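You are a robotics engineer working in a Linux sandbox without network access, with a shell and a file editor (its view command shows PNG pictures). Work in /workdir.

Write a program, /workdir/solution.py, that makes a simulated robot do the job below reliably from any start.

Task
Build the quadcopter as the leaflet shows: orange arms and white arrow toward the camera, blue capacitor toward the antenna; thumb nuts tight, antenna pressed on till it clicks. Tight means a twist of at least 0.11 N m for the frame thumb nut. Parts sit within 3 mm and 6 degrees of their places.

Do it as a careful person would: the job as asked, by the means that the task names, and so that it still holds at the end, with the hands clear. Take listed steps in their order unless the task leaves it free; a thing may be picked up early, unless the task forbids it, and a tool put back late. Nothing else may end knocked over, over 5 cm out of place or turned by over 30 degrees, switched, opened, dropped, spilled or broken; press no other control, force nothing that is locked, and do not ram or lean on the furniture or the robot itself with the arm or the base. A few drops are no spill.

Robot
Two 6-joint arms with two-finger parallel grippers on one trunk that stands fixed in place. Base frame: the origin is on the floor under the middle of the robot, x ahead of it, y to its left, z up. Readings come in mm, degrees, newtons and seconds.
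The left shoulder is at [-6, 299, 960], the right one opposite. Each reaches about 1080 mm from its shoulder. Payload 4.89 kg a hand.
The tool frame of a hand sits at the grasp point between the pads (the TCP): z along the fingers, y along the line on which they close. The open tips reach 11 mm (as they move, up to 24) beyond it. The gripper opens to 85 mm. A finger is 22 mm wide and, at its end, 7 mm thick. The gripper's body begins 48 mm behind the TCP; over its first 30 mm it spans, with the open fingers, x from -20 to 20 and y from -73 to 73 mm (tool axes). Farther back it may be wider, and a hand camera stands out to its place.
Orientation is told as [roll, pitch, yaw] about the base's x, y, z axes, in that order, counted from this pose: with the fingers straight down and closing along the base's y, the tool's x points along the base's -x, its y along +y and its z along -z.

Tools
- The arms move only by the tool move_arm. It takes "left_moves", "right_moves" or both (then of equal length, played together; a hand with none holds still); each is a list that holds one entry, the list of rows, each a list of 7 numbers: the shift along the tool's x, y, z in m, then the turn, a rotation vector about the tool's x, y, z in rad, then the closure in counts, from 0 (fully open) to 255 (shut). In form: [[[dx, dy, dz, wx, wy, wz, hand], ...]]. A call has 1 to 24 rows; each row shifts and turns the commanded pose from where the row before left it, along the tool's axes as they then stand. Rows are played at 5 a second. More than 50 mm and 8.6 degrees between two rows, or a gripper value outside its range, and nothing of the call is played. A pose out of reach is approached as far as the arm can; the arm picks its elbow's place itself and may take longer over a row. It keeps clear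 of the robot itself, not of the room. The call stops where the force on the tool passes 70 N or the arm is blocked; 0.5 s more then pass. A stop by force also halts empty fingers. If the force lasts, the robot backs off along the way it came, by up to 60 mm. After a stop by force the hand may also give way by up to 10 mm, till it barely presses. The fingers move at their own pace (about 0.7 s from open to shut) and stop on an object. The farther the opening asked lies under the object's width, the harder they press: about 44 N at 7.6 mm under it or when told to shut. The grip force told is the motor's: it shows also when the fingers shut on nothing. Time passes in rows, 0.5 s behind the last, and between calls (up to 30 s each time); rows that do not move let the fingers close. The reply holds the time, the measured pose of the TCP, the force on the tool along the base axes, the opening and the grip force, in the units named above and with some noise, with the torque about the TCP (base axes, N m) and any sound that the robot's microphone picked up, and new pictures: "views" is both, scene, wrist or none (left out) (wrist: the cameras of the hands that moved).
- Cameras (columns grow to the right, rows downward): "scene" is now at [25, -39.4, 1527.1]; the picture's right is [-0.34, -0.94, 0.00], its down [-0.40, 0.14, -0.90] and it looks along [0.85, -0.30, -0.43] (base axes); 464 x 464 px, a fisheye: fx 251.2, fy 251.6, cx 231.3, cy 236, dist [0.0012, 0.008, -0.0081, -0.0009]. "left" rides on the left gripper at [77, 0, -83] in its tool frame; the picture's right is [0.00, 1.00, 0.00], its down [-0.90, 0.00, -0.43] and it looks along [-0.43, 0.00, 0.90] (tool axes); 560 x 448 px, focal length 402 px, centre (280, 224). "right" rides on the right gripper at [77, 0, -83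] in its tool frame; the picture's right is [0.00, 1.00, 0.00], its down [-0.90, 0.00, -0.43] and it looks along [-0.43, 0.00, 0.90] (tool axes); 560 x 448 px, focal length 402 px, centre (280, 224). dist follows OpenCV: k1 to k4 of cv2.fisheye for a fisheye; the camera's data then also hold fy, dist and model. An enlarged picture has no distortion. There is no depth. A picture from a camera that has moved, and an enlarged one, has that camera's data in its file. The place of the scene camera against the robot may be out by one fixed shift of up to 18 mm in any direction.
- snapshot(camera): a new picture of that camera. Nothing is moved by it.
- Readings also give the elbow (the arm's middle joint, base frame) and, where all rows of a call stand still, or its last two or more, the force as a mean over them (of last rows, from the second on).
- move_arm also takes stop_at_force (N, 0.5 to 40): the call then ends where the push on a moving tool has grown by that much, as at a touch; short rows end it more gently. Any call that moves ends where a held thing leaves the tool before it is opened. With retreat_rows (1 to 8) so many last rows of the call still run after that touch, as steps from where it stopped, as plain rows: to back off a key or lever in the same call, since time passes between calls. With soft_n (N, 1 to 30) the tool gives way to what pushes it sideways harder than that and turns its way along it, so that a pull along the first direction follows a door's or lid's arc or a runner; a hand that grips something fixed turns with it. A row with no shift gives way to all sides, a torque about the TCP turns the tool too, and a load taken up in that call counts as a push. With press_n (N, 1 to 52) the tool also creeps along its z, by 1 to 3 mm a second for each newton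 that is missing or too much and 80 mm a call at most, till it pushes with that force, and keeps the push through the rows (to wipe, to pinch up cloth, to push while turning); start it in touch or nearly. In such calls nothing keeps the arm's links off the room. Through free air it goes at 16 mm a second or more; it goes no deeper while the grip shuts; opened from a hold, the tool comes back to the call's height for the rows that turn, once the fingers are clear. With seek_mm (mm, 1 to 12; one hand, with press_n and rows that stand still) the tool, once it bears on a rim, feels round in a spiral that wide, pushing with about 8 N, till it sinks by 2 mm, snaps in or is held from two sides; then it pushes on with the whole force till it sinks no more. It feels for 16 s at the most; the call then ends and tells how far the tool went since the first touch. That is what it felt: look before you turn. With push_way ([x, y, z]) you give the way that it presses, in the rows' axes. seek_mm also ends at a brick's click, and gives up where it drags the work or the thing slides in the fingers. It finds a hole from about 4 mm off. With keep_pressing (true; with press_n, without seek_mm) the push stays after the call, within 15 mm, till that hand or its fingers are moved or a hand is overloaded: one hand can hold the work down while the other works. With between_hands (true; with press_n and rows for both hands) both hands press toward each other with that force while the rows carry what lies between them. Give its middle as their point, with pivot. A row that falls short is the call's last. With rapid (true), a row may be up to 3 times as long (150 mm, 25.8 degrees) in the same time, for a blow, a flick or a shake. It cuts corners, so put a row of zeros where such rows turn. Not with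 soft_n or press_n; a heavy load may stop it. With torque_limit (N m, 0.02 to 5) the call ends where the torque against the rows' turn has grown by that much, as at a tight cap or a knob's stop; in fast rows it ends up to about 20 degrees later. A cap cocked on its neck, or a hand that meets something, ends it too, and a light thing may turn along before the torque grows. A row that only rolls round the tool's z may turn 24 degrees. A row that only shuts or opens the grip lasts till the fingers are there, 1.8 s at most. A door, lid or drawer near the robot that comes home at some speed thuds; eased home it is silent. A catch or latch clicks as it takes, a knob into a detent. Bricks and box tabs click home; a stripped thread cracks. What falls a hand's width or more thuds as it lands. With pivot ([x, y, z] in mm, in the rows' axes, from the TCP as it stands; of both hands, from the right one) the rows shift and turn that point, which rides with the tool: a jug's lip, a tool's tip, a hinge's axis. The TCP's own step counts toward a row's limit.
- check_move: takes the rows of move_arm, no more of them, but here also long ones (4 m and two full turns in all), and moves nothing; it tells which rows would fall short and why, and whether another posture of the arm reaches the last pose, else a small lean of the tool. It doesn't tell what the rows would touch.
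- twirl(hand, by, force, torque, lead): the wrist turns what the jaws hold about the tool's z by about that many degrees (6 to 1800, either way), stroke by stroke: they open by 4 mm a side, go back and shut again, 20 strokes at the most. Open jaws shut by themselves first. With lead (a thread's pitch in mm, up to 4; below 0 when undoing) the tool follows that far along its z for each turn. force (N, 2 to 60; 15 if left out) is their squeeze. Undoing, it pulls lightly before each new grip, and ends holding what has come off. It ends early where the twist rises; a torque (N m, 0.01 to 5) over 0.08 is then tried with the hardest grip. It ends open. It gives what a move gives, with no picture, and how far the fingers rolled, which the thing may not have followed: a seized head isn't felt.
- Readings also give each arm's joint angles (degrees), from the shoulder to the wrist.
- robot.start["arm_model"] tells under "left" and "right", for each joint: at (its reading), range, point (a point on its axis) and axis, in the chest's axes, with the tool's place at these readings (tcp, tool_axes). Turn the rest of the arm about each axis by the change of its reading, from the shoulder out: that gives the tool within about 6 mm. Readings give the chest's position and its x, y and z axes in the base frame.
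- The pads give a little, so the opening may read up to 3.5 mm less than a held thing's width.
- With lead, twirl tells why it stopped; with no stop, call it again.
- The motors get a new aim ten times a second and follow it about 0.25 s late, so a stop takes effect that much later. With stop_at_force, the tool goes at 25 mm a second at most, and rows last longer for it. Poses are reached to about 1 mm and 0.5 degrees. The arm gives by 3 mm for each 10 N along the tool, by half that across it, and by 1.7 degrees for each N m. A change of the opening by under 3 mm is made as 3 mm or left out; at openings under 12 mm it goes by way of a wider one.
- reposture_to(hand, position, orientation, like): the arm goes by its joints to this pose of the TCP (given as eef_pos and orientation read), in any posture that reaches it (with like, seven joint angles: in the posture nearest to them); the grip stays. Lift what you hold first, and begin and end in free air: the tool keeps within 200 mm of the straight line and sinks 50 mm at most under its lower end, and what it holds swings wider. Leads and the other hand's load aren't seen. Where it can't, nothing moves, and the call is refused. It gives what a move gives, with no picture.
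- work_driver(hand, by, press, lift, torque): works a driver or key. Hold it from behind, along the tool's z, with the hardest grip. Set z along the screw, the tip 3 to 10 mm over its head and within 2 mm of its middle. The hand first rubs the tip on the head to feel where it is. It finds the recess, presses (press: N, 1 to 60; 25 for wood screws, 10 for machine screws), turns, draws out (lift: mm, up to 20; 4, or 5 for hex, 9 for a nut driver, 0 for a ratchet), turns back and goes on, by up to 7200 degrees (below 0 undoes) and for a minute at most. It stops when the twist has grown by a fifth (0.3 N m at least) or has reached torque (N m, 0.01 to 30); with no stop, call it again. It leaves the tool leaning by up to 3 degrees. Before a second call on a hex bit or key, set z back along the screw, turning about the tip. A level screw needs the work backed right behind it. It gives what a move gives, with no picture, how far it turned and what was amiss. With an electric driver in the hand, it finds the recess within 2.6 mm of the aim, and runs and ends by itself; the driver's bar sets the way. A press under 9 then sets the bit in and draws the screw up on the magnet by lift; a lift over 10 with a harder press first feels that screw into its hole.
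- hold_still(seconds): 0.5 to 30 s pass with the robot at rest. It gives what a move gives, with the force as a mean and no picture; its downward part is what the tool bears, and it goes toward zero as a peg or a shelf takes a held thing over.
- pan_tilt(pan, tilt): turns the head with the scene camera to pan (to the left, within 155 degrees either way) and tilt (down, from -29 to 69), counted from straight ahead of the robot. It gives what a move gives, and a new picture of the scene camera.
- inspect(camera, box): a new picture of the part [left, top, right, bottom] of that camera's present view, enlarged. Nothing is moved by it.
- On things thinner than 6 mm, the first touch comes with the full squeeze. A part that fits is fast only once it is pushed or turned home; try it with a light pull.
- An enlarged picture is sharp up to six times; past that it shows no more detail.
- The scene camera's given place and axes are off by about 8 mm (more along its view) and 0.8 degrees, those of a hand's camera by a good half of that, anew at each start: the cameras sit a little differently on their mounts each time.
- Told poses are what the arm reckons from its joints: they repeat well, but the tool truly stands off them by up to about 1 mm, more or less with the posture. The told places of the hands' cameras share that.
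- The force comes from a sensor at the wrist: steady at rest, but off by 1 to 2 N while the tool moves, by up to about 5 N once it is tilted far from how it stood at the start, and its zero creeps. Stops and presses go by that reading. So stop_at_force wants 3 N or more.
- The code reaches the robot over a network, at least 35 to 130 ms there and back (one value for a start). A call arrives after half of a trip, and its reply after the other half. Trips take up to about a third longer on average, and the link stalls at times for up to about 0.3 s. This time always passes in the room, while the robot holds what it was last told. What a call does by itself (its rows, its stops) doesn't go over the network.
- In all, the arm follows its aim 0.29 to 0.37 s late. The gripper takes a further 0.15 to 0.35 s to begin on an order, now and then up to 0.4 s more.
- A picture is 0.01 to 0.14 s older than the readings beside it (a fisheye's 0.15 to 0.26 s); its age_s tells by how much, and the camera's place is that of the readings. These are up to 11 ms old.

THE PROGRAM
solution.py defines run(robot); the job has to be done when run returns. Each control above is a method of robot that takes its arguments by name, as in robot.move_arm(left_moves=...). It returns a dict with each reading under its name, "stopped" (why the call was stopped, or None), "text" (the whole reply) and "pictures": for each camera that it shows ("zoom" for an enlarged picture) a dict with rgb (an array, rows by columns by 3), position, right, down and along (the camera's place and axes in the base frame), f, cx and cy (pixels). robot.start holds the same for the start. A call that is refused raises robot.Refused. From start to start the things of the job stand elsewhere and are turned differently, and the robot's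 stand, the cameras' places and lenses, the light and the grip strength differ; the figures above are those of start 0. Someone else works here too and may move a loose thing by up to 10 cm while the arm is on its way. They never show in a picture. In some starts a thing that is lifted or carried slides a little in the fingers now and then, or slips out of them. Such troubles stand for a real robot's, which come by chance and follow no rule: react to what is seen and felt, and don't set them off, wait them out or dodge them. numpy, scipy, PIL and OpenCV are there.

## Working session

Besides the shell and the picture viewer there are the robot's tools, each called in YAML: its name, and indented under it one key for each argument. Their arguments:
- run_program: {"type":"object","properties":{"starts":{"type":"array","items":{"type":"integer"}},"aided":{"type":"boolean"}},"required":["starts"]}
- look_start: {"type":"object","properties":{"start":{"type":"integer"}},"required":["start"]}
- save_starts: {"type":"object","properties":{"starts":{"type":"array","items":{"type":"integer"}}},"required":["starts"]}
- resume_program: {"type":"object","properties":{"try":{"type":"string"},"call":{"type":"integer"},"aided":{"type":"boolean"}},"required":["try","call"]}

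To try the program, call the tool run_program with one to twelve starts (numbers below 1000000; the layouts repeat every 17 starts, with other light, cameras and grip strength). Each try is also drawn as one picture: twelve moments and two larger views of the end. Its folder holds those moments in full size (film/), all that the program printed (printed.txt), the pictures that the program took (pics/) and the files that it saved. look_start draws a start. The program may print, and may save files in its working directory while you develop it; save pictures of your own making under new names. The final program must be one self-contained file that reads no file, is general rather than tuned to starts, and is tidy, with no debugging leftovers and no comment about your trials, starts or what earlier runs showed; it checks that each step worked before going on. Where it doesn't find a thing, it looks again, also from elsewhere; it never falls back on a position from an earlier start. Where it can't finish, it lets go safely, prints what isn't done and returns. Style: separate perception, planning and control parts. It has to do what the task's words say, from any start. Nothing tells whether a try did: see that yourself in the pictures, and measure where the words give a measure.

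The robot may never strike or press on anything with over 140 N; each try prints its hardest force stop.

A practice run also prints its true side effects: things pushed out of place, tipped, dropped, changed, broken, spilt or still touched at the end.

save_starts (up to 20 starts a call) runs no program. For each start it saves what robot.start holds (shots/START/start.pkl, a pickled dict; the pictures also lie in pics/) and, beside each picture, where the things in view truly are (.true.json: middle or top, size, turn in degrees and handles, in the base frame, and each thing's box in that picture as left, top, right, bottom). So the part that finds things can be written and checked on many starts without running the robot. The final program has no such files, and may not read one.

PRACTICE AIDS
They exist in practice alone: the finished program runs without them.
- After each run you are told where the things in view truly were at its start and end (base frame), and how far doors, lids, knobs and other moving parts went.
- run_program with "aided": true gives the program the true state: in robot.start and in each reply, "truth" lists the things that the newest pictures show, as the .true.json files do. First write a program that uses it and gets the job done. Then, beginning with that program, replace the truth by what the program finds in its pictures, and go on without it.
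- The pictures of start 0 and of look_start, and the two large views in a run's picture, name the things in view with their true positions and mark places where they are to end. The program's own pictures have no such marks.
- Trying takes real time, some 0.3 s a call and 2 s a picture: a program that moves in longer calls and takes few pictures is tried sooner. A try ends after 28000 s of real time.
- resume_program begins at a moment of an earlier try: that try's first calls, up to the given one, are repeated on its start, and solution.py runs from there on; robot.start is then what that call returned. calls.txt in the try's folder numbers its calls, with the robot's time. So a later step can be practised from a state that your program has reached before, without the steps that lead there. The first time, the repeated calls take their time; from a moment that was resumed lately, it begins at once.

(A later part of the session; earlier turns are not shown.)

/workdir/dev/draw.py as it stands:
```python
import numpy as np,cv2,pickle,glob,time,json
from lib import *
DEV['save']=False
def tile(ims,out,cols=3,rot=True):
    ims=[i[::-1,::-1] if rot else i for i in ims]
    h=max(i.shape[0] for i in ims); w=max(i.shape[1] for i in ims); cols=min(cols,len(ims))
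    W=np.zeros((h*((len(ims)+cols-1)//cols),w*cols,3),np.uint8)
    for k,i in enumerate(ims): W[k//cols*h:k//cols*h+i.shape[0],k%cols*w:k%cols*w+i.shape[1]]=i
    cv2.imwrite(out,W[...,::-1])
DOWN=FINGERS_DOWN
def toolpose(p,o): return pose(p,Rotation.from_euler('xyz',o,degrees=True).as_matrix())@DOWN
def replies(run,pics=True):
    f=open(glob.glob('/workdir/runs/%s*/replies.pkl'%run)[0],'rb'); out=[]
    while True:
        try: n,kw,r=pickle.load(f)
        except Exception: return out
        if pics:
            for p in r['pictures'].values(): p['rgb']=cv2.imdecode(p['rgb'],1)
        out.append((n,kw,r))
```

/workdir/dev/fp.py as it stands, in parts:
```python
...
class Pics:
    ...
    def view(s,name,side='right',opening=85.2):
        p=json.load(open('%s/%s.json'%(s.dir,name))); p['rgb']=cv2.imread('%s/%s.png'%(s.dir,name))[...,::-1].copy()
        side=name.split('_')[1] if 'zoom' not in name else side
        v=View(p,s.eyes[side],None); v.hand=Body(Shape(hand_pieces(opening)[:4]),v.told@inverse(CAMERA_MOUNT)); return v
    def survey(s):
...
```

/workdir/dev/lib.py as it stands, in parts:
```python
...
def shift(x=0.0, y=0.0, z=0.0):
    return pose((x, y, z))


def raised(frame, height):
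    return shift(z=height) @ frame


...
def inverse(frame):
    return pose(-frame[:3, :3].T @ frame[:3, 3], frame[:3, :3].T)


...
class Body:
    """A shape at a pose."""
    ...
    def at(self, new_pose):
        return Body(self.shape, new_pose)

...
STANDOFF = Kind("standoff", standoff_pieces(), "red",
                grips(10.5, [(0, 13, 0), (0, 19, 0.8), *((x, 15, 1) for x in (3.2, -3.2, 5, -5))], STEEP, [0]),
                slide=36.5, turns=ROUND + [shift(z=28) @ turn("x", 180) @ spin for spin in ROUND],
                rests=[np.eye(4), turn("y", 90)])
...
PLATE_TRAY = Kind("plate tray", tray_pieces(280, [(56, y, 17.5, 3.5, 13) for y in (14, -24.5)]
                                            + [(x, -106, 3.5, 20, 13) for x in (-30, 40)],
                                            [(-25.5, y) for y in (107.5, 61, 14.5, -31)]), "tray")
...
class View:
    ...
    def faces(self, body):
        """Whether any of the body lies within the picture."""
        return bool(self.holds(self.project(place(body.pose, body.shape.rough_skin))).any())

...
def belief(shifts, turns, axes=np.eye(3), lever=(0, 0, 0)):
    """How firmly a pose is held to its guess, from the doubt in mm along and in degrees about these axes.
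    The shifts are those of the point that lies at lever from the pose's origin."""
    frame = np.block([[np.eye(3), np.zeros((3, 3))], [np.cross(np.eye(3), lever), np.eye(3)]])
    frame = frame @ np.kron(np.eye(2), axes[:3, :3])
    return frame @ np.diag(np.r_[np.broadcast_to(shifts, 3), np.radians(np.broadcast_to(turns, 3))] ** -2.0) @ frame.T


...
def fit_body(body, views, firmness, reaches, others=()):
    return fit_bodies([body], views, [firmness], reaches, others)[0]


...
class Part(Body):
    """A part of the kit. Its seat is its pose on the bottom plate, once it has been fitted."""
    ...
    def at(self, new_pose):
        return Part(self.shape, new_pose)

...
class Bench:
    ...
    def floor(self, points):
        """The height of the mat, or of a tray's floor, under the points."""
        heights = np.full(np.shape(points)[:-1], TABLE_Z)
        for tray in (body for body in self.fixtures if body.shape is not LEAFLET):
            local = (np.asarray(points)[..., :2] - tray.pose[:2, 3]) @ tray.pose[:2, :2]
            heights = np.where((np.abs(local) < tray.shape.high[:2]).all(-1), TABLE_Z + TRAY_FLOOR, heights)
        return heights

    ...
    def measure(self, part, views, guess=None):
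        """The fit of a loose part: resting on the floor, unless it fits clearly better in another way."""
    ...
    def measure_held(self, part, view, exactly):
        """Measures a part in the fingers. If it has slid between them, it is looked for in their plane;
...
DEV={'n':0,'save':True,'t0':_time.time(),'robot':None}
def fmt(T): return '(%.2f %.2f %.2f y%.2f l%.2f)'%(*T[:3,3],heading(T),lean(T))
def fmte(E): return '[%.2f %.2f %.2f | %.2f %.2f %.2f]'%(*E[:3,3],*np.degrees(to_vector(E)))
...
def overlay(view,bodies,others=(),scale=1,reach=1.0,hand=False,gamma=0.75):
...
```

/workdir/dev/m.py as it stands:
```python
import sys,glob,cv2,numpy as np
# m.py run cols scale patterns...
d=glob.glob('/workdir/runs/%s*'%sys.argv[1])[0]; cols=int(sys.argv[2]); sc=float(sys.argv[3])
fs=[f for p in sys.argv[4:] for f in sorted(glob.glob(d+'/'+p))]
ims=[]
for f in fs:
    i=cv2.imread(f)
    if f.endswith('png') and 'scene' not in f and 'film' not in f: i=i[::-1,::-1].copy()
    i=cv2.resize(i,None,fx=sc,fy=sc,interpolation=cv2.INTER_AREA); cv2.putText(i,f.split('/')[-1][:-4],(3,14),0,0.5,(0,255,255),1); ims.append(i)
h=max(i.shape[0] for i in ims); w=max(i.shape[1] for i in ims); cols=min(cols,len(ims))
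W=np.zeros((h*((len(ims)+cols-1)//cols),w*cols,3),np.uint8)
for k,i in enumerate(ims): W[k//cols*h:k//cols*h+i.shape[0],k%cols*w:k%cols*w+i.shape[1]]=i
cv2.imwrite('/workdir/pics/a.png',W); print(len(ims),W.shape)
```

```bash
cd /workdir; sed -n 140,291p src/c_vision.py | grep -v "#dev"; cat src/ce_fixtures.py
```

```text
        yield piece.vertices[piece.vertices[:, 2] == piece.high[2]], 1, True
    for hole in piece.holes:
        yield at_height(hole, piece.low[2]), -1, False
        yield at_height(hole, piece.high[2]), -1, False
        yield at_height(hole, piece.high[2]), -1, True


def expected_contour(view, body, others=(), spacing=5.0):
    """Walks round each piece and keeps the stretches that are in plain sight and part two colours."""
    points, normals, owners, creases = [], [], [], []
    for piece in (piece for piece in body.pieces if piece.traced):
        for line, sense, crease in rims(piece, body.pose, view):
            line = np.vstack([line, line[:1]])
            pixels = view.project(place(body.pose, line))
            sides = np.diff(pixels, axis=0)
            run = np.r_[0, np.cumsum(np.linalg.norm(sides, axis=1) + 1e-9)]
            count = int(np.clip(run[-1] / spacing, 8, 1500))
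            marks = (np.arange(count) + 0.5) * run[-1] / count
            side = np.searchsorted(run, marks) - 1
            share = (marks - run[side]) / (run[side + 1] - run[side])
            area = (pixels[:-1, 0] * sides[:, 1] - pixels[:-1, 1] * sides[:, 0]).sum()
            points.append(line[side] + share[:, None] * (line[side + 1] - line[side]))
            normals.append(unit(sides[side, ::-1] * (1, -1)) * np.sign(area) * sense)
            owners += [piece] * count
            creases += [crease] * count
    pixels = view.project(place(body.pose, np.vstack(points)))
    shown = view.holds(pixels, 4)
    points, normals, pixels = np.vstack(points)[shown], np.vstack(normals)[shown], pixels[shown]
    owners, creases = np.array(owners, object)[shown], np.array(creases)[shown]
    ranges = np.linalg.norm(place(body.pose, points) - view.pose[:3, 3], axis=1)
    probes = np.vstack([pixels + step * normals for step in (-0.6, 0.6, -2.5, 2.5)])
    reach, met = (a.reshape(4, -1) for a in view.cast(probes, [body, view.hand, *others]))
    keep, steps = [], []
    for i, piece in enumerate(owners):
        inside, outside, deep_inside, far_outside = (None if m is None else m.colour for m in met[:, i])
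        plain = met[0, i] is piece and deep_inside == inside and reach[1, i] > ranges[i] - 0.5
        if plain and creases[i] and met[3, i] is piece:
            keep.append(i)
            steps.append((inside, "bore"))
        elif plain and not creases[i] and not {outside, far_outside} & {inside, "metal", "hand"}:
            keep.append(i)
            steps.append((inside, outside))
    table = {pair: colour_step(*pair) for pair in set(steps)}
    weights = np.minimum(spacing * ranges[keep] / view.focal / 3.0, 1.0)
    return Contour(points[keep], normals[keep], np.array([table[pair] for pair in steps]).reshape(-1, 3), weights)


def find_edges(view, frame, contour, reach):
    """Looks along each normal for the expected change of tone; gives the pixels and which were found."""
    world = place(frame, contour.points)
    pixels = view.project(world)
    scale = view.focal / np.linalg.norm(world - view.pose[:3, 3], axis=1)
    limit = np.maximum(reach * scale, 2.0)
    span = int(min(limit.max(), 70)) + 4
    offsets = np.arange(-span, span + 1)
    profile = 0
    for aside in (-1.5, 0, 1.5):
        middle = pixels + aside * contour.normals[:, ::-1] * (1, -1)
        grid = (middle[:, None] + offsets[:, None] * contour.normals[:, None]).astype(np.float32)
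        profile = profile + cv2.remap(view.rgb, grid, None, cv2.INTER_LINEAR, borderMode=cv2.BORDER_REPLICATE) / 3
    along = np.einsum("nkc,nc->nk", tone(profile), contour.steps)
    contrast = along[:, :-4] - along[:, 4:]
    slope = np.linalg.norm(profile[:, 2:] - profile[:, :-2], axis=2)
    before, here, after, offsets = slope[:, :-2], slope[:, 1:-1], slope[:, 2:], offsets[2:-2]
    valid = (here >= before) & (here > after) & (contrast > 0.07) & (np.abs(offsets) <= limit[:, None])
    merit = valid * np.minimum(contrast, 0.4) * np.exp(-0.7 * (offsets / limit[:, None]) ** 2)
    best = (np.arange(len(merit)), merit.argmax(1))
    bend = np.minimum(before[best] - 2 * here[best] + after[best], -1e-6)
    offset = offsets[best[1]] + np.clip(0.5 * (before[best] - after[best]) / bend, -0.5, 0.5)
    return pixels + offset[:, None] * contour.normals, merit[best] > 0, np.minimum(contrast[best] / 0.25, 1.0)


def edge_terms(view, frame, contour, targets):
    """Edge misses in mm, how they change with a shift and turn of the body and of the camera, and mm per pixel."""
    world = place(frame, contour.points)
    local = (world - view.pose[:3, 3]) @ view.pose[:3, :3]
    pixel_size = local[:, 2] / view.focal
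    misses = ((view.project(world) - targets) * contour.normals).sum(1) * pixel_size
    in_camera = np.c_[contour.normals, -(contour.normals * local[:, :2]).sum(1) / local[:, 2]]
    in_world = in_camera @ view.pose[:3, :3].T
    by_body = np.c_[in_world, np.cross(world - frame[:3, 3], in_world)]
    return misses, by_body, -np.c_[in_camera, np.cross(local, in_camera)], pixel_size


def belief(shifts, turns, axes=np.eye(3), lever=(0, 0, 0)):
    """How firmly a pose is held to its guess, from the doubt in mm along and in degrees about these axes.
    The shifts are those of the point that lies at lever from the pose's origin."""
    frame = np.block([[np.eye(3), np.zeros((3, 3))], [np.cross(np.eye(3), lever), np.eye(3)]])
    frame = frame @ np.kron(np.eye(2), axes[:3, :3])
    return frame @ np.diag(np.r_[np.broadcast_to(shifts, 3), np.radians(np.broadcast_to(turns, 3))] ** -2.0) @ frame.T


MOUNT_BELIEF = belief((3, 3, 7), 0.5)
POSTURE_BELIEF = belief(0.3, 0.07)
SWELL = 0.4     # pixels


def departure(frame, guess):
    return np.r_[frame[:3, 3] - guess[:3, 3], to_vector(frame[:3, :3] @ guess[:3, :3].T)]


@dataclass
class Fit:
    pose: np.ndarray
    support: float      # the share of the expected edges that lie where they should
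    length: float       # how much edge that is, in mm


def fit_bodies(bodies, views, beliefs, reaches, others=(), calibrate=False):
    """Moves the bodies till their edges match the views. Blur and bevels make things look a little fatter or
    thinner, so each body's swell is fitted as well. With calibrate, so are the errors of the camera's mount and
    of the arm in each view."""
    guesses, frames, swells = [body.pose for body in bodies], [body.pose for body in bodies], np.zeros(len(bodies))
    cameras = [views[0].eye, *views] if calibrate else []
    beliefs = [*beliefs, MOUNT_BELIEF, *[POSTURE_BELIEF] * len(views)][:len(bodies) + len(cameras)]
    prior = block_diag(*beliefs, np.eye(len(bodies)) / SWELL ** 2)
    for reach in reaches:
        matches = []
        for (v, view), (k, body) in itertools.product(enumerate(views), enumerate(bodies)):
            rest = [other.at(frame) for other, frame in zip(bodies, frames) if other is not body]
            contour = expected_contour(view, body.at(frames[k]), [*rest, *others], 5.0 if reach < 1.5 else 8.0)
            if len(contour.points):
                matches.append((v, k, contour, *find_edges(view, frames[k], contour, reach)))
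        for narrowing in (0.6, 0.4, 0.3, 0.2, 0.2):
            drift = [*map(departure, frames, guesses), *(departure(camera.error, np.eye(4)) for camera in cameras)]
            normal, pull = prior.copy(), prior @ np.r_[np.ravel(drift), swells]
            agreed, expected = np.zeros(len(bodies)), np.full(len(bodies), 1e-6)
            for v, k, contour, targets, found, clarity in matches:
                misses, by_body, by_camera, pixel_size = edge_terms(views[v], frames[k], contour, targets)
                misses += swells[k] * pixel_size
                noise = np.hypot(0.12, 0.4 * pixel_size)
                weight = found * clarity * contour.weights / (1 + (misses / np.maximum(narrowing * reach, noise)) ** 2)
                by_pose = np.zeros((len(misses), len(beliefs), 6))
                by_pose[:, k] = by_body
                if calibrate:
                    by_pose[:, len(bodies)] = by_pose[:, len(bodies) + 1 + v] = by_camera
                jacobian = np.c_[by_pose.reshape(len(misses), -1), np.outer(pixel_size, np.eye(len(bodies))[k])]
                normal += jacobian.T @ (jacobian * (weight / noise ** 2)[:, None])
                pull += jacobian.T @ (weight / noise ** 2 * misses)
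                agreed[k] += contour.weights[found & (np.abs(misses) < 2.5 * noise)].sum()
                expected[k] += contour.weights.sum()
            step = -np.linalg.solve(normal, pull)
            steps, swells = step[:-len(bodies)].reshape(-1, 6), swells + step[-len(bodies):]
            frames = [pose(f[:3, 3] + s[:3], from_vector(s[3:]) @ f[:3, :3]) for f, s in zip(frames, steps)]
            for camera, s in zip(cameras, steps[len(bodies):]):
                camera.error = camera.error @ pose(s[:3], from_vector(s[3:]))
    return [Fit(f, a / e, 3 * a) for f, a, e in zip(frames, agreed, expected)]


def fit_body(body, views, firmness, reaches, others=()):
    return fit_bodies([body], views, [firmness], reaches, others)[0]


# ---- Keeping track of the bench ----

class Mosaic:
    """The mat and the pale things on it as several views show them, on a plan of the bench."""

    CELL = 2.0

    def __init__(self, views):
        self.grid = np.moveaxis(np.mgrid[400:1400:self.CELL, -1100:600:self.CELL], 0, -1)
        points = np.dstack([self.grid, np.full(self.grid.shape[:2], TABLE_Z + 3)])
        total = 0
        for view in views:
            sight = Sight(view)
            layers = np.dstack([sight.chances["mat"], sight.chances["tray"] + sight.chances["white"],
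                                np.ones_like(sight.clear)]) * sight.clear[..., None]
            total = total + cv2.remap(layers, np.float32(sight.project(points)), None, cv2.INTER_LINEAR)
        self.mat, self.pale = np.moveaxis(total[..., :2] / np.maximum(total[..., 2:], 0.5), -1, 0)

    def outline(self):
        """The mat's edge, as lines that have it on their negative side."""
        green = ndimage.binary_opening(self.mat > 0.5, np.ones((7, 7)))
        corners = cv2.convexHull(np.float32(self.grid[green]))
        return ConvexHull(cv2.approxPolyDP(corners, 3, True)[:, 0]).equations

    def tray(self, kind, side):
        """The tray in the left (1) or right (-1) part of the bench: a pale oblong with the mat round it."""
        offsets = np.moveaxis(np.mgrid[-100:101, -100:101], 0, -1) * self.CELL
        middle = np.average(self.grid[..., 1], weights=self.mat)
        best = (0.0, None)
        for angle in np.arange(-30, 30, 1.5):
            depth = (kind.high[:2] - np.abs(offsets @ turn("z", angle)[:2, :2])).min(-1)
            stencil = np.float32(np.sign(depth) * (np.abs(depth) < 16))
            scores = cv2.filter2D(self.pale - self.mat, -1, stencil / np.abs(stencil).sum(), borderType=0)
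            scores[side * (self.grid[..., 1] - middle) < 0] = 0
            if scores.max() > best[0]:
                best = scores.max(), shift(*self.grid.reshape(-1, 2)[scores.argmax()], TABLE_Z) @ turn("z", angle)
        if best[0] < 0.35:
            raise Trouble(f"the {kind.name} is not in sight")
        return Body(kind, best[1])

    def leaflet(self, trays):
        """The leaflet, from the straight line along which its pale face rises from the mat."""
        foot = (np.roll(self.mat, 2, 0) > 0.5) & (self.mat < 0.5) & (np.roll(self.pale, -3, 0) > 0.5)
        points = self.grid[foot]
        for tray in trays:
            local = (points - tray.pose[:2, 3]) @ tray.pose[:2, :2]
            points = points[(np.abs(local) > tray.shape.high[:2] + 12).any(1)]
        best = (0, None)
        for angle in np.arange(-30, 30, 0.5) if len(points) else ():
            depths, across = (points @ turn("z", angle)[:2, :2]).T
            near = np.abs(depths - np.sort(depths)[::5, None]) < 4
            line = near[near.sum(1).argmax()]
            if line.sum() > best[0]:
                middle = np.percentile(across[line], (1, 99)).mean()
                best = line.sum(), turn("z", angle) @ shift(depths[line].mean(), middle, TABLE_Z)
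                DEV['ends'] = np.ptp(np.percentile(across[line], (1, 99)))  #dev
        if best[0] < 60:
            raise Trouble("the leaflet is not in sight")
        log("   leaflet", fmt(best[1]), DEV['ends'])  #dev
        return Body(LEAFLET, best[1])
```

```bash
cd /workdir; cat > dev/t51.py <<'EOF'
from fp import *
class R: n=0
DEV['robot']=R()
r=Pics('031_start211'); r.eyes,ps=pickle.load(open('/tmp/t50.pkl','rb'))
tray=Body(PLATE_TRAY,ps[1])
for n in r.names[26:]:
    if 'right' not in n or int(n.split('_')[0])>900: continue
    v=r.view(n)
    if not v.faces(tray): continue
    fs=[fit_body(tray.at(shift(dx,dy)@tray.pose),[v],belief((4,4,0.1),(0.05,0.05,2)),(6,3,1.5)) for dx in(0,8,16,-8) for dy in (0,)]
    f=max(fs,key=lambda f:f.length); print(n,fmt(f.pose),'%.2f'%f.support,f.length,'| from start',fmt(fs[0].pose),'%.2f'%fs[0].support,fs[0].length)
EOF
python3 dev/t51.py
```

```text
076_right (762.24 -485.85 740.07 y0.15 l0.05) 1.00 105.0 | from start (762.24 -485.85 740.07 y0.15 l0.05) 1.00 105.0
233_right (761.13 -484.78 740.01 y0.14 l0.01) 0.82 324.0 | from start (761.13 -484.78 740.01 y0.14 l0.01) 0.82 324.0
263_right (761.44 -485.49 740.06 y0.14 l0.05) 0.86 219.0 | from start (761.44 -485.49 740.06 y0.14 l0.05) 0.86 219.0
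277_right (775.04 -485.24 740.04 y-1.20 l0.02) 0.94 333.0 | from start (762.98 -485.49 740.06 y-1.21 l0.05) 0.34 123.0
279_right (774.86 -485.02 740.04 y-1.20 l0.03) 0.91 264.0 | from start (761.54 -485.14 740.06 y-1.21 l0.05) 0.57 120.0
281_right (774.87 -485.70 740.03 y-1.20 l0.07) 0.91 324.0 | from start (761.73 -485.40 740.04 y-1.16 l0.06) 0.39 147.0
285_right (774.52 -484.51 740.07 y-1.21 l0.05) 0.82 135.0 | from start (760.97 -485.16 740.06 y-1.84 l0.05) 0.06 9.0
313_right (773.93 -485.56 740.06 y-1.18 l0.05) 0.83 171.0 | from start (759.65 -485.34 740.06 y-1.20 l0.05) 0.37 72.0
388_right (774.74 -484.71 740.06 y-1.28 l0.06) 0.97 258.0 | from start (765.17 -484.27 740.06 y-1.19 l0.05) 0.31 87.0
414_right (774.28 -485.10 740.06 y-1.22 l0.05) 0.90 234.0 | from start (761.19 -485.00 740.06 y-1.11 l0.05) 0.20 51.0
440_right (774.79 -485.42 740.00 y-1.22 l0.05) 0.96 288.0 | from start (760.99 -485.12 740.00 y-1.23 l0.06) 0.47 141.0
466_right (774.74 -484.58 740.00 y-1.21 l0.03) 0.94 291.0 | from start (761.19 -484.74 740.06 y-1.23 l0.05) 0.64 135.0
491_right (773.56 -484.87 740.07 y-1.21 l0.05) 1.00 213.0 | from start (761.20 -484.62 740.06 y-1.23 l0.05) 0.47 105.0
497_right (773.60 -485.12 740.07 y-1.21 l0.06) 1.00 213.0 | from start (761.19 -484.84 740.06 y-1.21 l0.05) 0.47 105.0
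524_right (774.71 -484.78 739.99 y-1.22 l0.03) 0.93 291.0 | from start (761.19 -484.94 740.06 y-1.24 l0.05) 0.37 132.0
581_right (774.56 -486.07 740.06 y-1.27 l0.05) 0.91 222.0 | from start (761.17 -486.09 740.06 y-1.08 l0.05) 0.10 21.0
638_right (774.54 -485.65 740.06 y-1.26 l0.05) 0.89 192.0 | from start (761.18 -485.48 740.06 y-1.18 l0.05) 0.38 75.0
647_right (774.49 -486.19 740.06 y-1.24 l0.05) 0.96 219.0 | from start (761.17 -485.89 740.06 y-1.27 l0.05) 0.38 84.0
649_right (774.52 -485.80 740.06 y-1.24 l0.05) 0.95 222.0 | from start (761.18 -485.48 740.06 y-1.26 l0.05) 0.34 78.0
651_right (775.04 -485.13 740.03 y-1.24 l0.07) 0.95 222.0 | from start (761.20 -484.84 740.04 y-1.22 l0.06) 0.39 87.0
654_right (774.60 -485.72 740.06 y-1.26 l0.04) 0.93 282.0 | from start (761.18 -485.46 740.06 y-1.30 l0.05) 0.45 141.0
663_right (774.84 -485.96 740.06 y-1.22 l0.05) 0.96 216.0 | from start (761.18 -485.61 740.06 y-1.26 l0.05) 0.38 84.0
666_right (774.35 -485.48 740.06 y-1.25 l0.05) 0.95 219.0 | from start (761.19 -485.15 740.06 y-1.27 l0.05) 0.35 81.0
668_right (775.04 -484.70 740.03 y-1.25 l0.07) 0.96 225.0 | from start (761.21 -484.40 740.03 y-1.24 l0.06) 0.39 87.0
672_right (774.32 -486.21 740.06 y-1.28 l0.05) 0.87 231.0 | from start (761.17 -485.81 740.06 y-1.20 l0.05) 0.19 42.0
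681_right (774.73 -486.23 740.06 y-1.26 l0.05) 0.95 216.0 | from start (761.17 -485.91 740.06 y-1.31 l0.05) 0.38 84.0
683_right (774.53 -485.94 740.06 y-1.25 l0.05) 0.95 219.0 | from start (761.18 -485.60 740.06 y-1.30 l0.05) 0.34 78.0
685_right (775.05 -485.05 740.03 y-1.25 l0.07) 0.96 225.0 | from start (761.20 -484.77 740.04 y-1.22 l0.06) 0.39 87.0
688_right (774.59 -485.31 740.06 y-1.24 l0.05) 0.92 270.0 | from start (761.19 -485.05 740.06 y-1.22 l0.05) 0.45 123.0
698_right (774.74 -486.35 740.06 y-1.26 l0.05) 0.96 219.0 | from start (761.17 -486.02 740.06 y-1.29 l0.05) 0.38 84.0
701_right (774.44 -485.73 740.06 y-1.25 l0.05) 0.95 219.0 | from start (761.18 -485.40 740.06 y-1.28 l0.05) 0.36 81.0
703_right (774.93 -485.01 740.04 y-1.23 l0.06) 0.96 225.0 | from start (761.20 -484.72 740.04 y-1.22 l0.06) 0.39 87.0
707_right (774.73 -486.00 740.06 y-1.22 l0.05) 0.95 261.0 | from start (761.17 -485.68 740.06 y-1.20 l0.05) 0.31 84.0
716_right (774.71 -486.05 740.06 y-1.24 l0.05) 0.95 216.0 | from start (761.17 -485.73 740.06 y-1.29 l0.05) 0.37 81.0
718_right (774.43 -485.63 740.06 y-1.25 l0.05) 0.95 219.0 | from start (761.18 -485.30 740.06 y-1.28 l0.05) 0.35 78.0
720_right (774.98 -485.10 740.04 y-1.25 l0.06) 0.96 225.0 | from start (761.20 -484.80 740.04 y-1.25 l0.06) 0.39 87.0
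723_right (774.58 -485.72 740.06 y-1.29 l0.05) 0.92 174.0 | from start (765.90 -485.48 740.06 y-1.29 l0.05) 0.55 99.0
733_right (774.92 -486.14 740.06 y-1.22 l0.05) 0.96 216.0 | from start (761.17 -485.79 740.06 y-1.27 l0.05) 0.38 84.0
735_right (774.25 -485.83 740.06 y-1.24 l0.05) 0.95 219.0 | from start (761.18 -485.49 740.06 y-1.28 l0.05) 0.34 78.0
737_right (775.09 -484.85 740.03 y-1.27 l0.07) 0.96 225.0 | from start (761.20 -484.58 740.04 y-1.24 l0.06) 0.41 93.0
741_right (774.82 -485.54 739.98 y-1.21 l0.07) 0.92 234.0 | from start (761.24 -483.96 740.01 y-2.03 l0.07) 0.15 33.0
750_right (774.59 -486.06 740.06 y-1.25 l0.05) 0.96 219.0 | from start (761.17 -485.72 740.06 y-1.29 l0.05) 0.38 84.0
752_right (774.33 -485.66 740.06 y-1.27 l0.05) 0.94 222.0 | from start (761.18 -485.36 740.06 y-1.29 l0.05) 0.36 81.0
754_right (775.14 -484.77 740.03 y-1.25 l0.07) 0.95 222.0 | from start (761.21 -484.46 740.03 y-1.25 l0.07) 0.39 87.0
757_right (774.98 -484.74 740.00 y-1.26 l0.03) 0.95 225.0 | from start (761.19 -484.91 740.06 y-1.26 l0.05) 0.57 144.0
767_right (775.56 -485.40 740.07 y-1.27 l0.05) 0.71 132.0 | from start (761.19 -484.92 740.06 y-1.19 l0.05) 0.32 66.0
775_right (775.37 -484.80 739.97 y-1.19 l0.04) 0.89 294.0 | from start (761.19 -485.15 740.06 y-1.25 l0.05) 0.40 132.0
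832_right (774.19 -485.03 740.03 y-1.21 l0.06) 0.87 198.0 | from start (769.08 -484.52 740.06 y-1.26 l0.05) 0.18 36.0
842_right (774.65 -486.12 740.06 y-1.22 l0.05) 0.95 219.0 | from start (761.17 -485.83 740.06 y-1.24 l0.05) 0.38 84.0
844_right (774.21 -485.76 740.06 y-1.27 l0.05) 0.95 222.0 | from start (761.18 -485.42 740.06 y-1.30 l0.05) 0.37 84.0
846_right (775.08 -484.99 740.03 y-1.24 l0.07) 0.96 231.0 | from start (761.20 -484.71 740.04 y-1.23 l0.06) 0.38 84.0
849_right (774.71 -485.75 740.07 y-1.23 l0.04) 0.94 249.0 | from start (761.18 -485.45 740.06 y-1.26 l0.05) 0.45 120.0
859_right (774.76 -486.00 740.06 y-1.26 l0.05) 0.96 219.0 | from start (761.17 -485.67 740.06 y-1.28 l0.05) 0.38 84.0
861_right (774.39 -485.78 740.06 y-1.24 l0.05) 0.94 222.0 | from start (761.18 -485.49 740.06 y-1.25 l0.05) 0.36 81.0
863_right (775.21 -484.92 740.03 y-1.24 l0.07) 0.96 225.0 | from start (761.20 -484.63 740.04 y-1.22 l0.06) 0.39 87.0
867_right (774.83 -486.29 740.06 y-1.24 l0.05) 0.94 264.0 | from start (761.17 -485.98 740.06 y-1.21 l0.05) 0.37 102.0
876_right (774.60 -485.98 740.06 y-1.22 l0.05) 0.96 219.0 | from start (761.17 -485.70 740.06 y-1.24 l0.05) 0.38 84.0
878_right (774.51 -485.88 740.06 y-1.25 l0.05) 0.95 222.0 | from start (761.18 -485.56 740.06 y-1.29 l0.05) 0.36 81.0
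880_right (775.00 -485.09 740.04 y-1.27 l0.06) 0.95 222.0 | from start (761.20 -484.79 740.04 y-1.26 l0.06) 0.39 87.0
883_right (774.72 -485.94 740.06 y-1.21 l0.03) 0.94 306.0 | from start (761.17 -485.74 740.06 y-1.27 l0.05) 0.38 117.0
892_right (774.75 -486.19 740.06 y-1.25 l0.05) 0.96 219.0 | from start (761.17 -485.89 740.06 y-1.27 l0.05) 0.38 84.0
894_right (774.36 -485.78 740.06 y-1.26 l0.05) 0.95 222.0 | from start (761.18 -485.44 740.06 y-1.29 l0.05) 0.36 81.0
896_right (774.98 -485.04 740.04 y-1.24 l0.06) 0.95 222.0 | from start (761.20 -484.73 740.04 y-1.25 l0.06) 0.39 87.0
899_right (774.50 -485.72 740.06 y-1.28 l0.05) 0.91 186.0 | from start (761.18 -485.61 740.06 y-1.16 l0.05) 0.12 24.0
```

```bash
cd /workdir; ls runs/031_start211/pics | grep png | sort -n | awk -F_ '$1>=225 && $1<=300' | tr '\n' ' '; python3 dev/m.py 031_start211 4 0.65 pics/233_*.png pics/23[4-6]_*.png pics/26?_*.png pics/27?_*.png pics/28?_*.png
```

```text
228_zoom.png 233_right.png 234_zoom.png 236_zoom.png 242_zoom.png 246_zoom.png 250_zoom.png 258_zoom.png 263_right.png 264_zoom.png 266_zoom.png 277_right.png 279_right.png 281_right.png 285_right.png 286_zoom.png 288_zoom.png 294_zoom.png 296_zoom.png 300_zoom.png 12 (873, 1456, 3)
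```

View /workdir/pics/a.png

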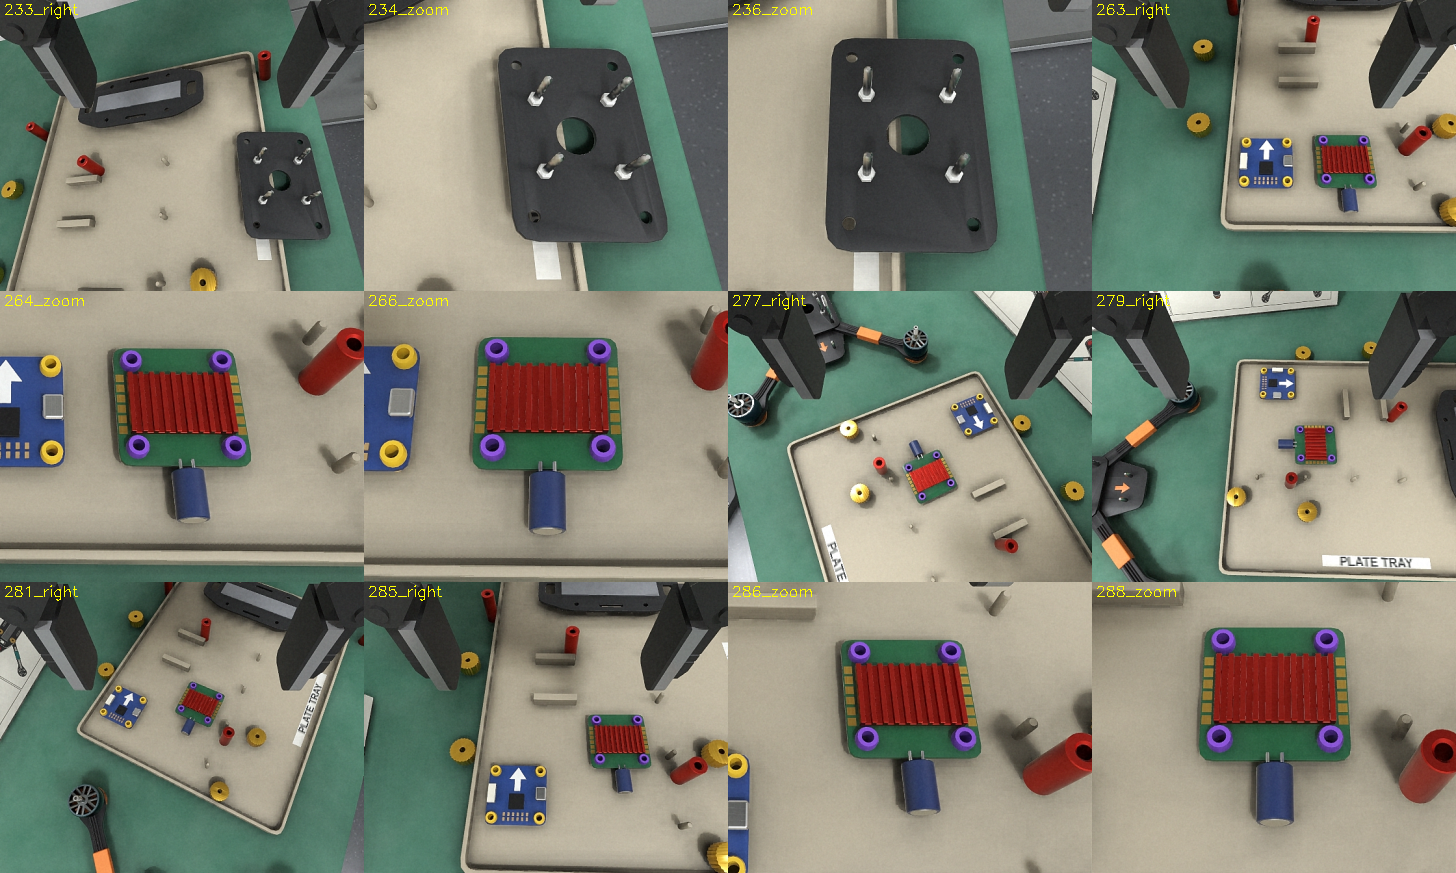

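```bash
cd /workdir; ls runs/031_start216/pics | grep png | sort -n | awk -F_ '$1>=330 && $1<=660' | sed 's/.png//' | tr '\n' ' '
```

```text
332_zoom 341_zoom 345_left 346_zoom 348_zoom 354_zoom 356_left 365_right 366_zoom 368_zoom 374_zoom 376_zoom 380_zoom 390_zoom 394_right 395_zoom 397_zoom 402_zoom 412_right 414_right 417_right 420_right 421_zoom 423_zoom 428_zoom 430_zoom 434_zoom 442_zoom 445_right 446_zoom 448_zoom 453_zoom 464_right 466_right 468_right 471_right 472_zoom 474_zoom 479_zoom 481_zoom 485_zoom 493_zoom 496_right 497_zoom 499_zoom 504_zoom 514_right 516_right 519_right 522_right 523_zoom 525_zoom 530_zoom 540_right 542_right 544_right 548_right 549_zoom 551_zoom 556_zoom 558_zoom 562_zoom 570_zoom 573_right 574_zoom 576_zoom 583_zoom 593_right 595_right 597_right 600_right 601_zoom 603_zoom 608_zoom 610_zoom 615_zoom 624_zoom 627_right 628_zoom 630_zoom 633_right 634_zoom 636_zoom 642_zoom 645_zoom 650_zoom 657_zoom 660_right 
```

```bash
cd /workdir; python3 dev/m.py 031_start216 5 0.52 pics/{397,402,423,428,430,448,453,474,479,481,499,504,525,530,551,556,576,583,603,608}_zoom.png
```

```text
20 (932, 1455, 3)
```

View /workdir/pics/a.png

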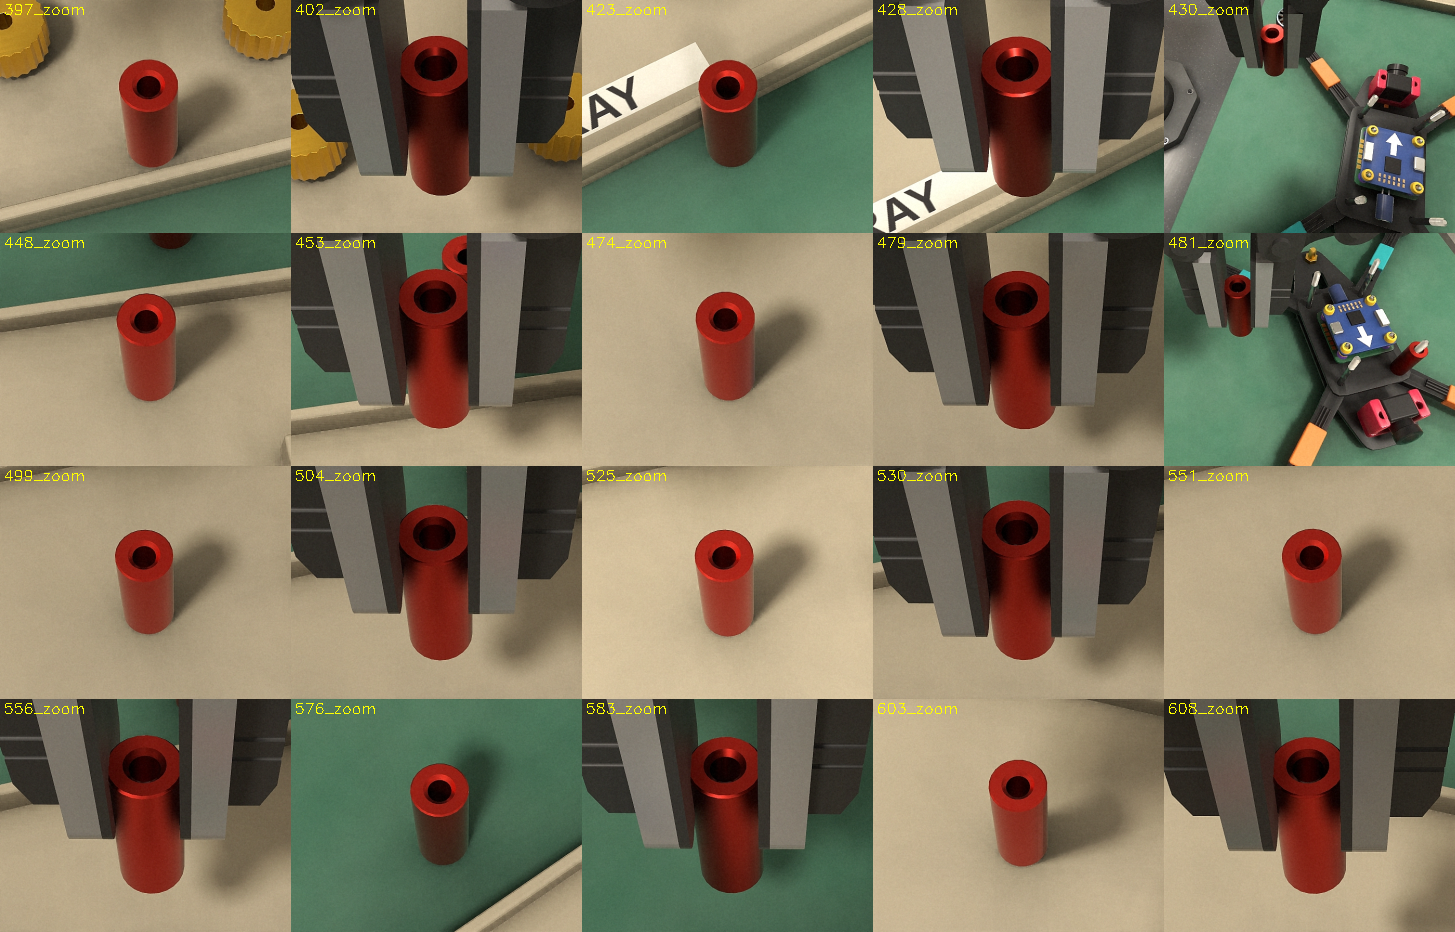

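```bash
cd /workdir; cat > dev/t52.py <<'EOF'
from fp import *
class R: n=0
DEV['robot']=R(); DEV['quiet']=True
r=Pics('031_start216'); vs=r.survey(); b=r.b; DEV['quiet']=False
print(fmte(r.eyes['right'].error))
ims=[]
for a,c,h in [(395,397,402),(421,423,428),(446,448,453),(472,474,479),(497,499,504),(523,525,530),(549,551,556),(574,576,583),(601,603,608)]:
    va,vc,vh=r.view('%d_zoom'%a),r.view('%d_zoom'%c),r.view('%d_zoom'%h,opening=10.5)
    tool=vh.hand.pose; x,y=tool[:2,3]
    b.loose=[]; p=Part(STANDOFF,shift(x,y,b.floor(np.array([x,y]))))
    f=b.measure(p,[va,vc]); print(h,'ground',fmt(f.pose),f.support,'tool',fmt(tool), 'offset in tool',fmte(inverse(tool)@raised(f.pose,30)))
    ih=inverse(tool)@raised(f.pose,30); ih[1,3]=0; p.pose=tool@ih; p0=p.pose
    try: b.measure_held(p,vh,True)
    except Trouble as t: print(t)
    ims.append(overlay(vh,[p.at(p0)],[],hand=True))
tile(ims,'pics/a.png',3)
EOF
python3 dev/t52.py | grep -v "measure"
```

```text
[-5.67 2.13 9.67 | -0.08 0.26 -0.29]
402 ground (659.95 -399.52 744.03 y2.85 l0.06) 0.9945216185475079 tool (659.05 -399.12 811.83 y164.60 l179.64) offset in tool [-1.21 -0.15 37.79 | 28.51 177.42 0.06]
#0  held [0.11 0.29 -0.48 | -0.01 0.13 -0.00] 0.99 28.43
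428 ground (642.71 -528.55 740.01 y-0.22 l0.08) 0.9438269657183802 tool (642.68 -529.03 807.52 y149.61 l179.53) offset in tool [0.03 0.19 37.52 | 46.81 173.68 0.59]
#0  held [-0.01 0.15 -0.48 | 0.04 0.13 0.01] 0.98 23.56
453 ground (854.24 -439.53 743.93 y-0.89 l0.05) 0.9835999922607433 tool (853.83 -439.04 811.30 y170.06 l179.81) offset in tool [-0.39 -0.34 37.38 | -14.19 -179.25 0.20]
#0  held [0.16 0.40 -0.32 | 0.12 0.09 0.00] 0.96 28.07
479 ground (771.78 -395.08 744.04 y-1.46 l0.07) 0.9908890889170608 tool (772.21 -394.05 811.03 y164.92 l179.92) offset in tool [0.12 -1.15 36.99 | -21.34 -178.70 -0.07]
#0  held [0.01 0.15 -0.17 | 0.19 0.05 -0.01] 0.97 28.40
504 ground (829.73 -423.91 744.20 y-5.31 l0.07) 0.9893361875763954 tool (829.77 -424.46 818.37 y165.24 l179.91) offset in tool [0.22 0.46 44.18 | -14.81 -179.27 -0.06]
#0  held [0.04 0.23 -0.31 | 0.05 0.11 -0.00] 0.98 34.23
530 ground (829.79 -424.38 744.17 y-2.45 l0.07) 0.9955926173438852 tool (829.91 -423.64 811.97 y165.32 l179.84) offset in tool [0.01 -0.82 37.80 | -19.15 -178.77 -0.10]
#0  held [-0.33 0.22 -0.54 | 0.06 0.13 0.00] 0.99 28.94
556 ground (830.17 -424.57 743.97 y-6.59 l0.08) 0.9857058009387981 tool (834.51 -425.47 813.65 y164.12 l179.69) offset in tool [4.28 -0.48 39.70 | 14.56 179.31 0.37]
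#0  held [0.15 0.21 -0.35 | 0.06 0.11 0.01] 0.98 32.82
583 ground (893.06 -450.20 740.09 y0.12 l0.05) 0.9697974638952079 tool (892.99 -450.08 813.23 y144.68 l179.68) offset in tool [-0.22 0.17 43.14 | 54.73 171.30 -0.42]
#0  held [0.57 0.35 -0.12 | 0.28 0.07 -0.01] 0.95 33.14
608 ground (830.97 -424.01 744.34 y-2.69 l0.07) 0.9707612687690246 tool (831.09 -424.01 817.57 y-165.17 l179.89) offset in tool [0.15 -0.05 43.23 | 27.40 -177.79 -0.17]
#0  held [-0.09 0.24 -0.42 | 0.02 0.12 -0.00] 0.98 33.05
```

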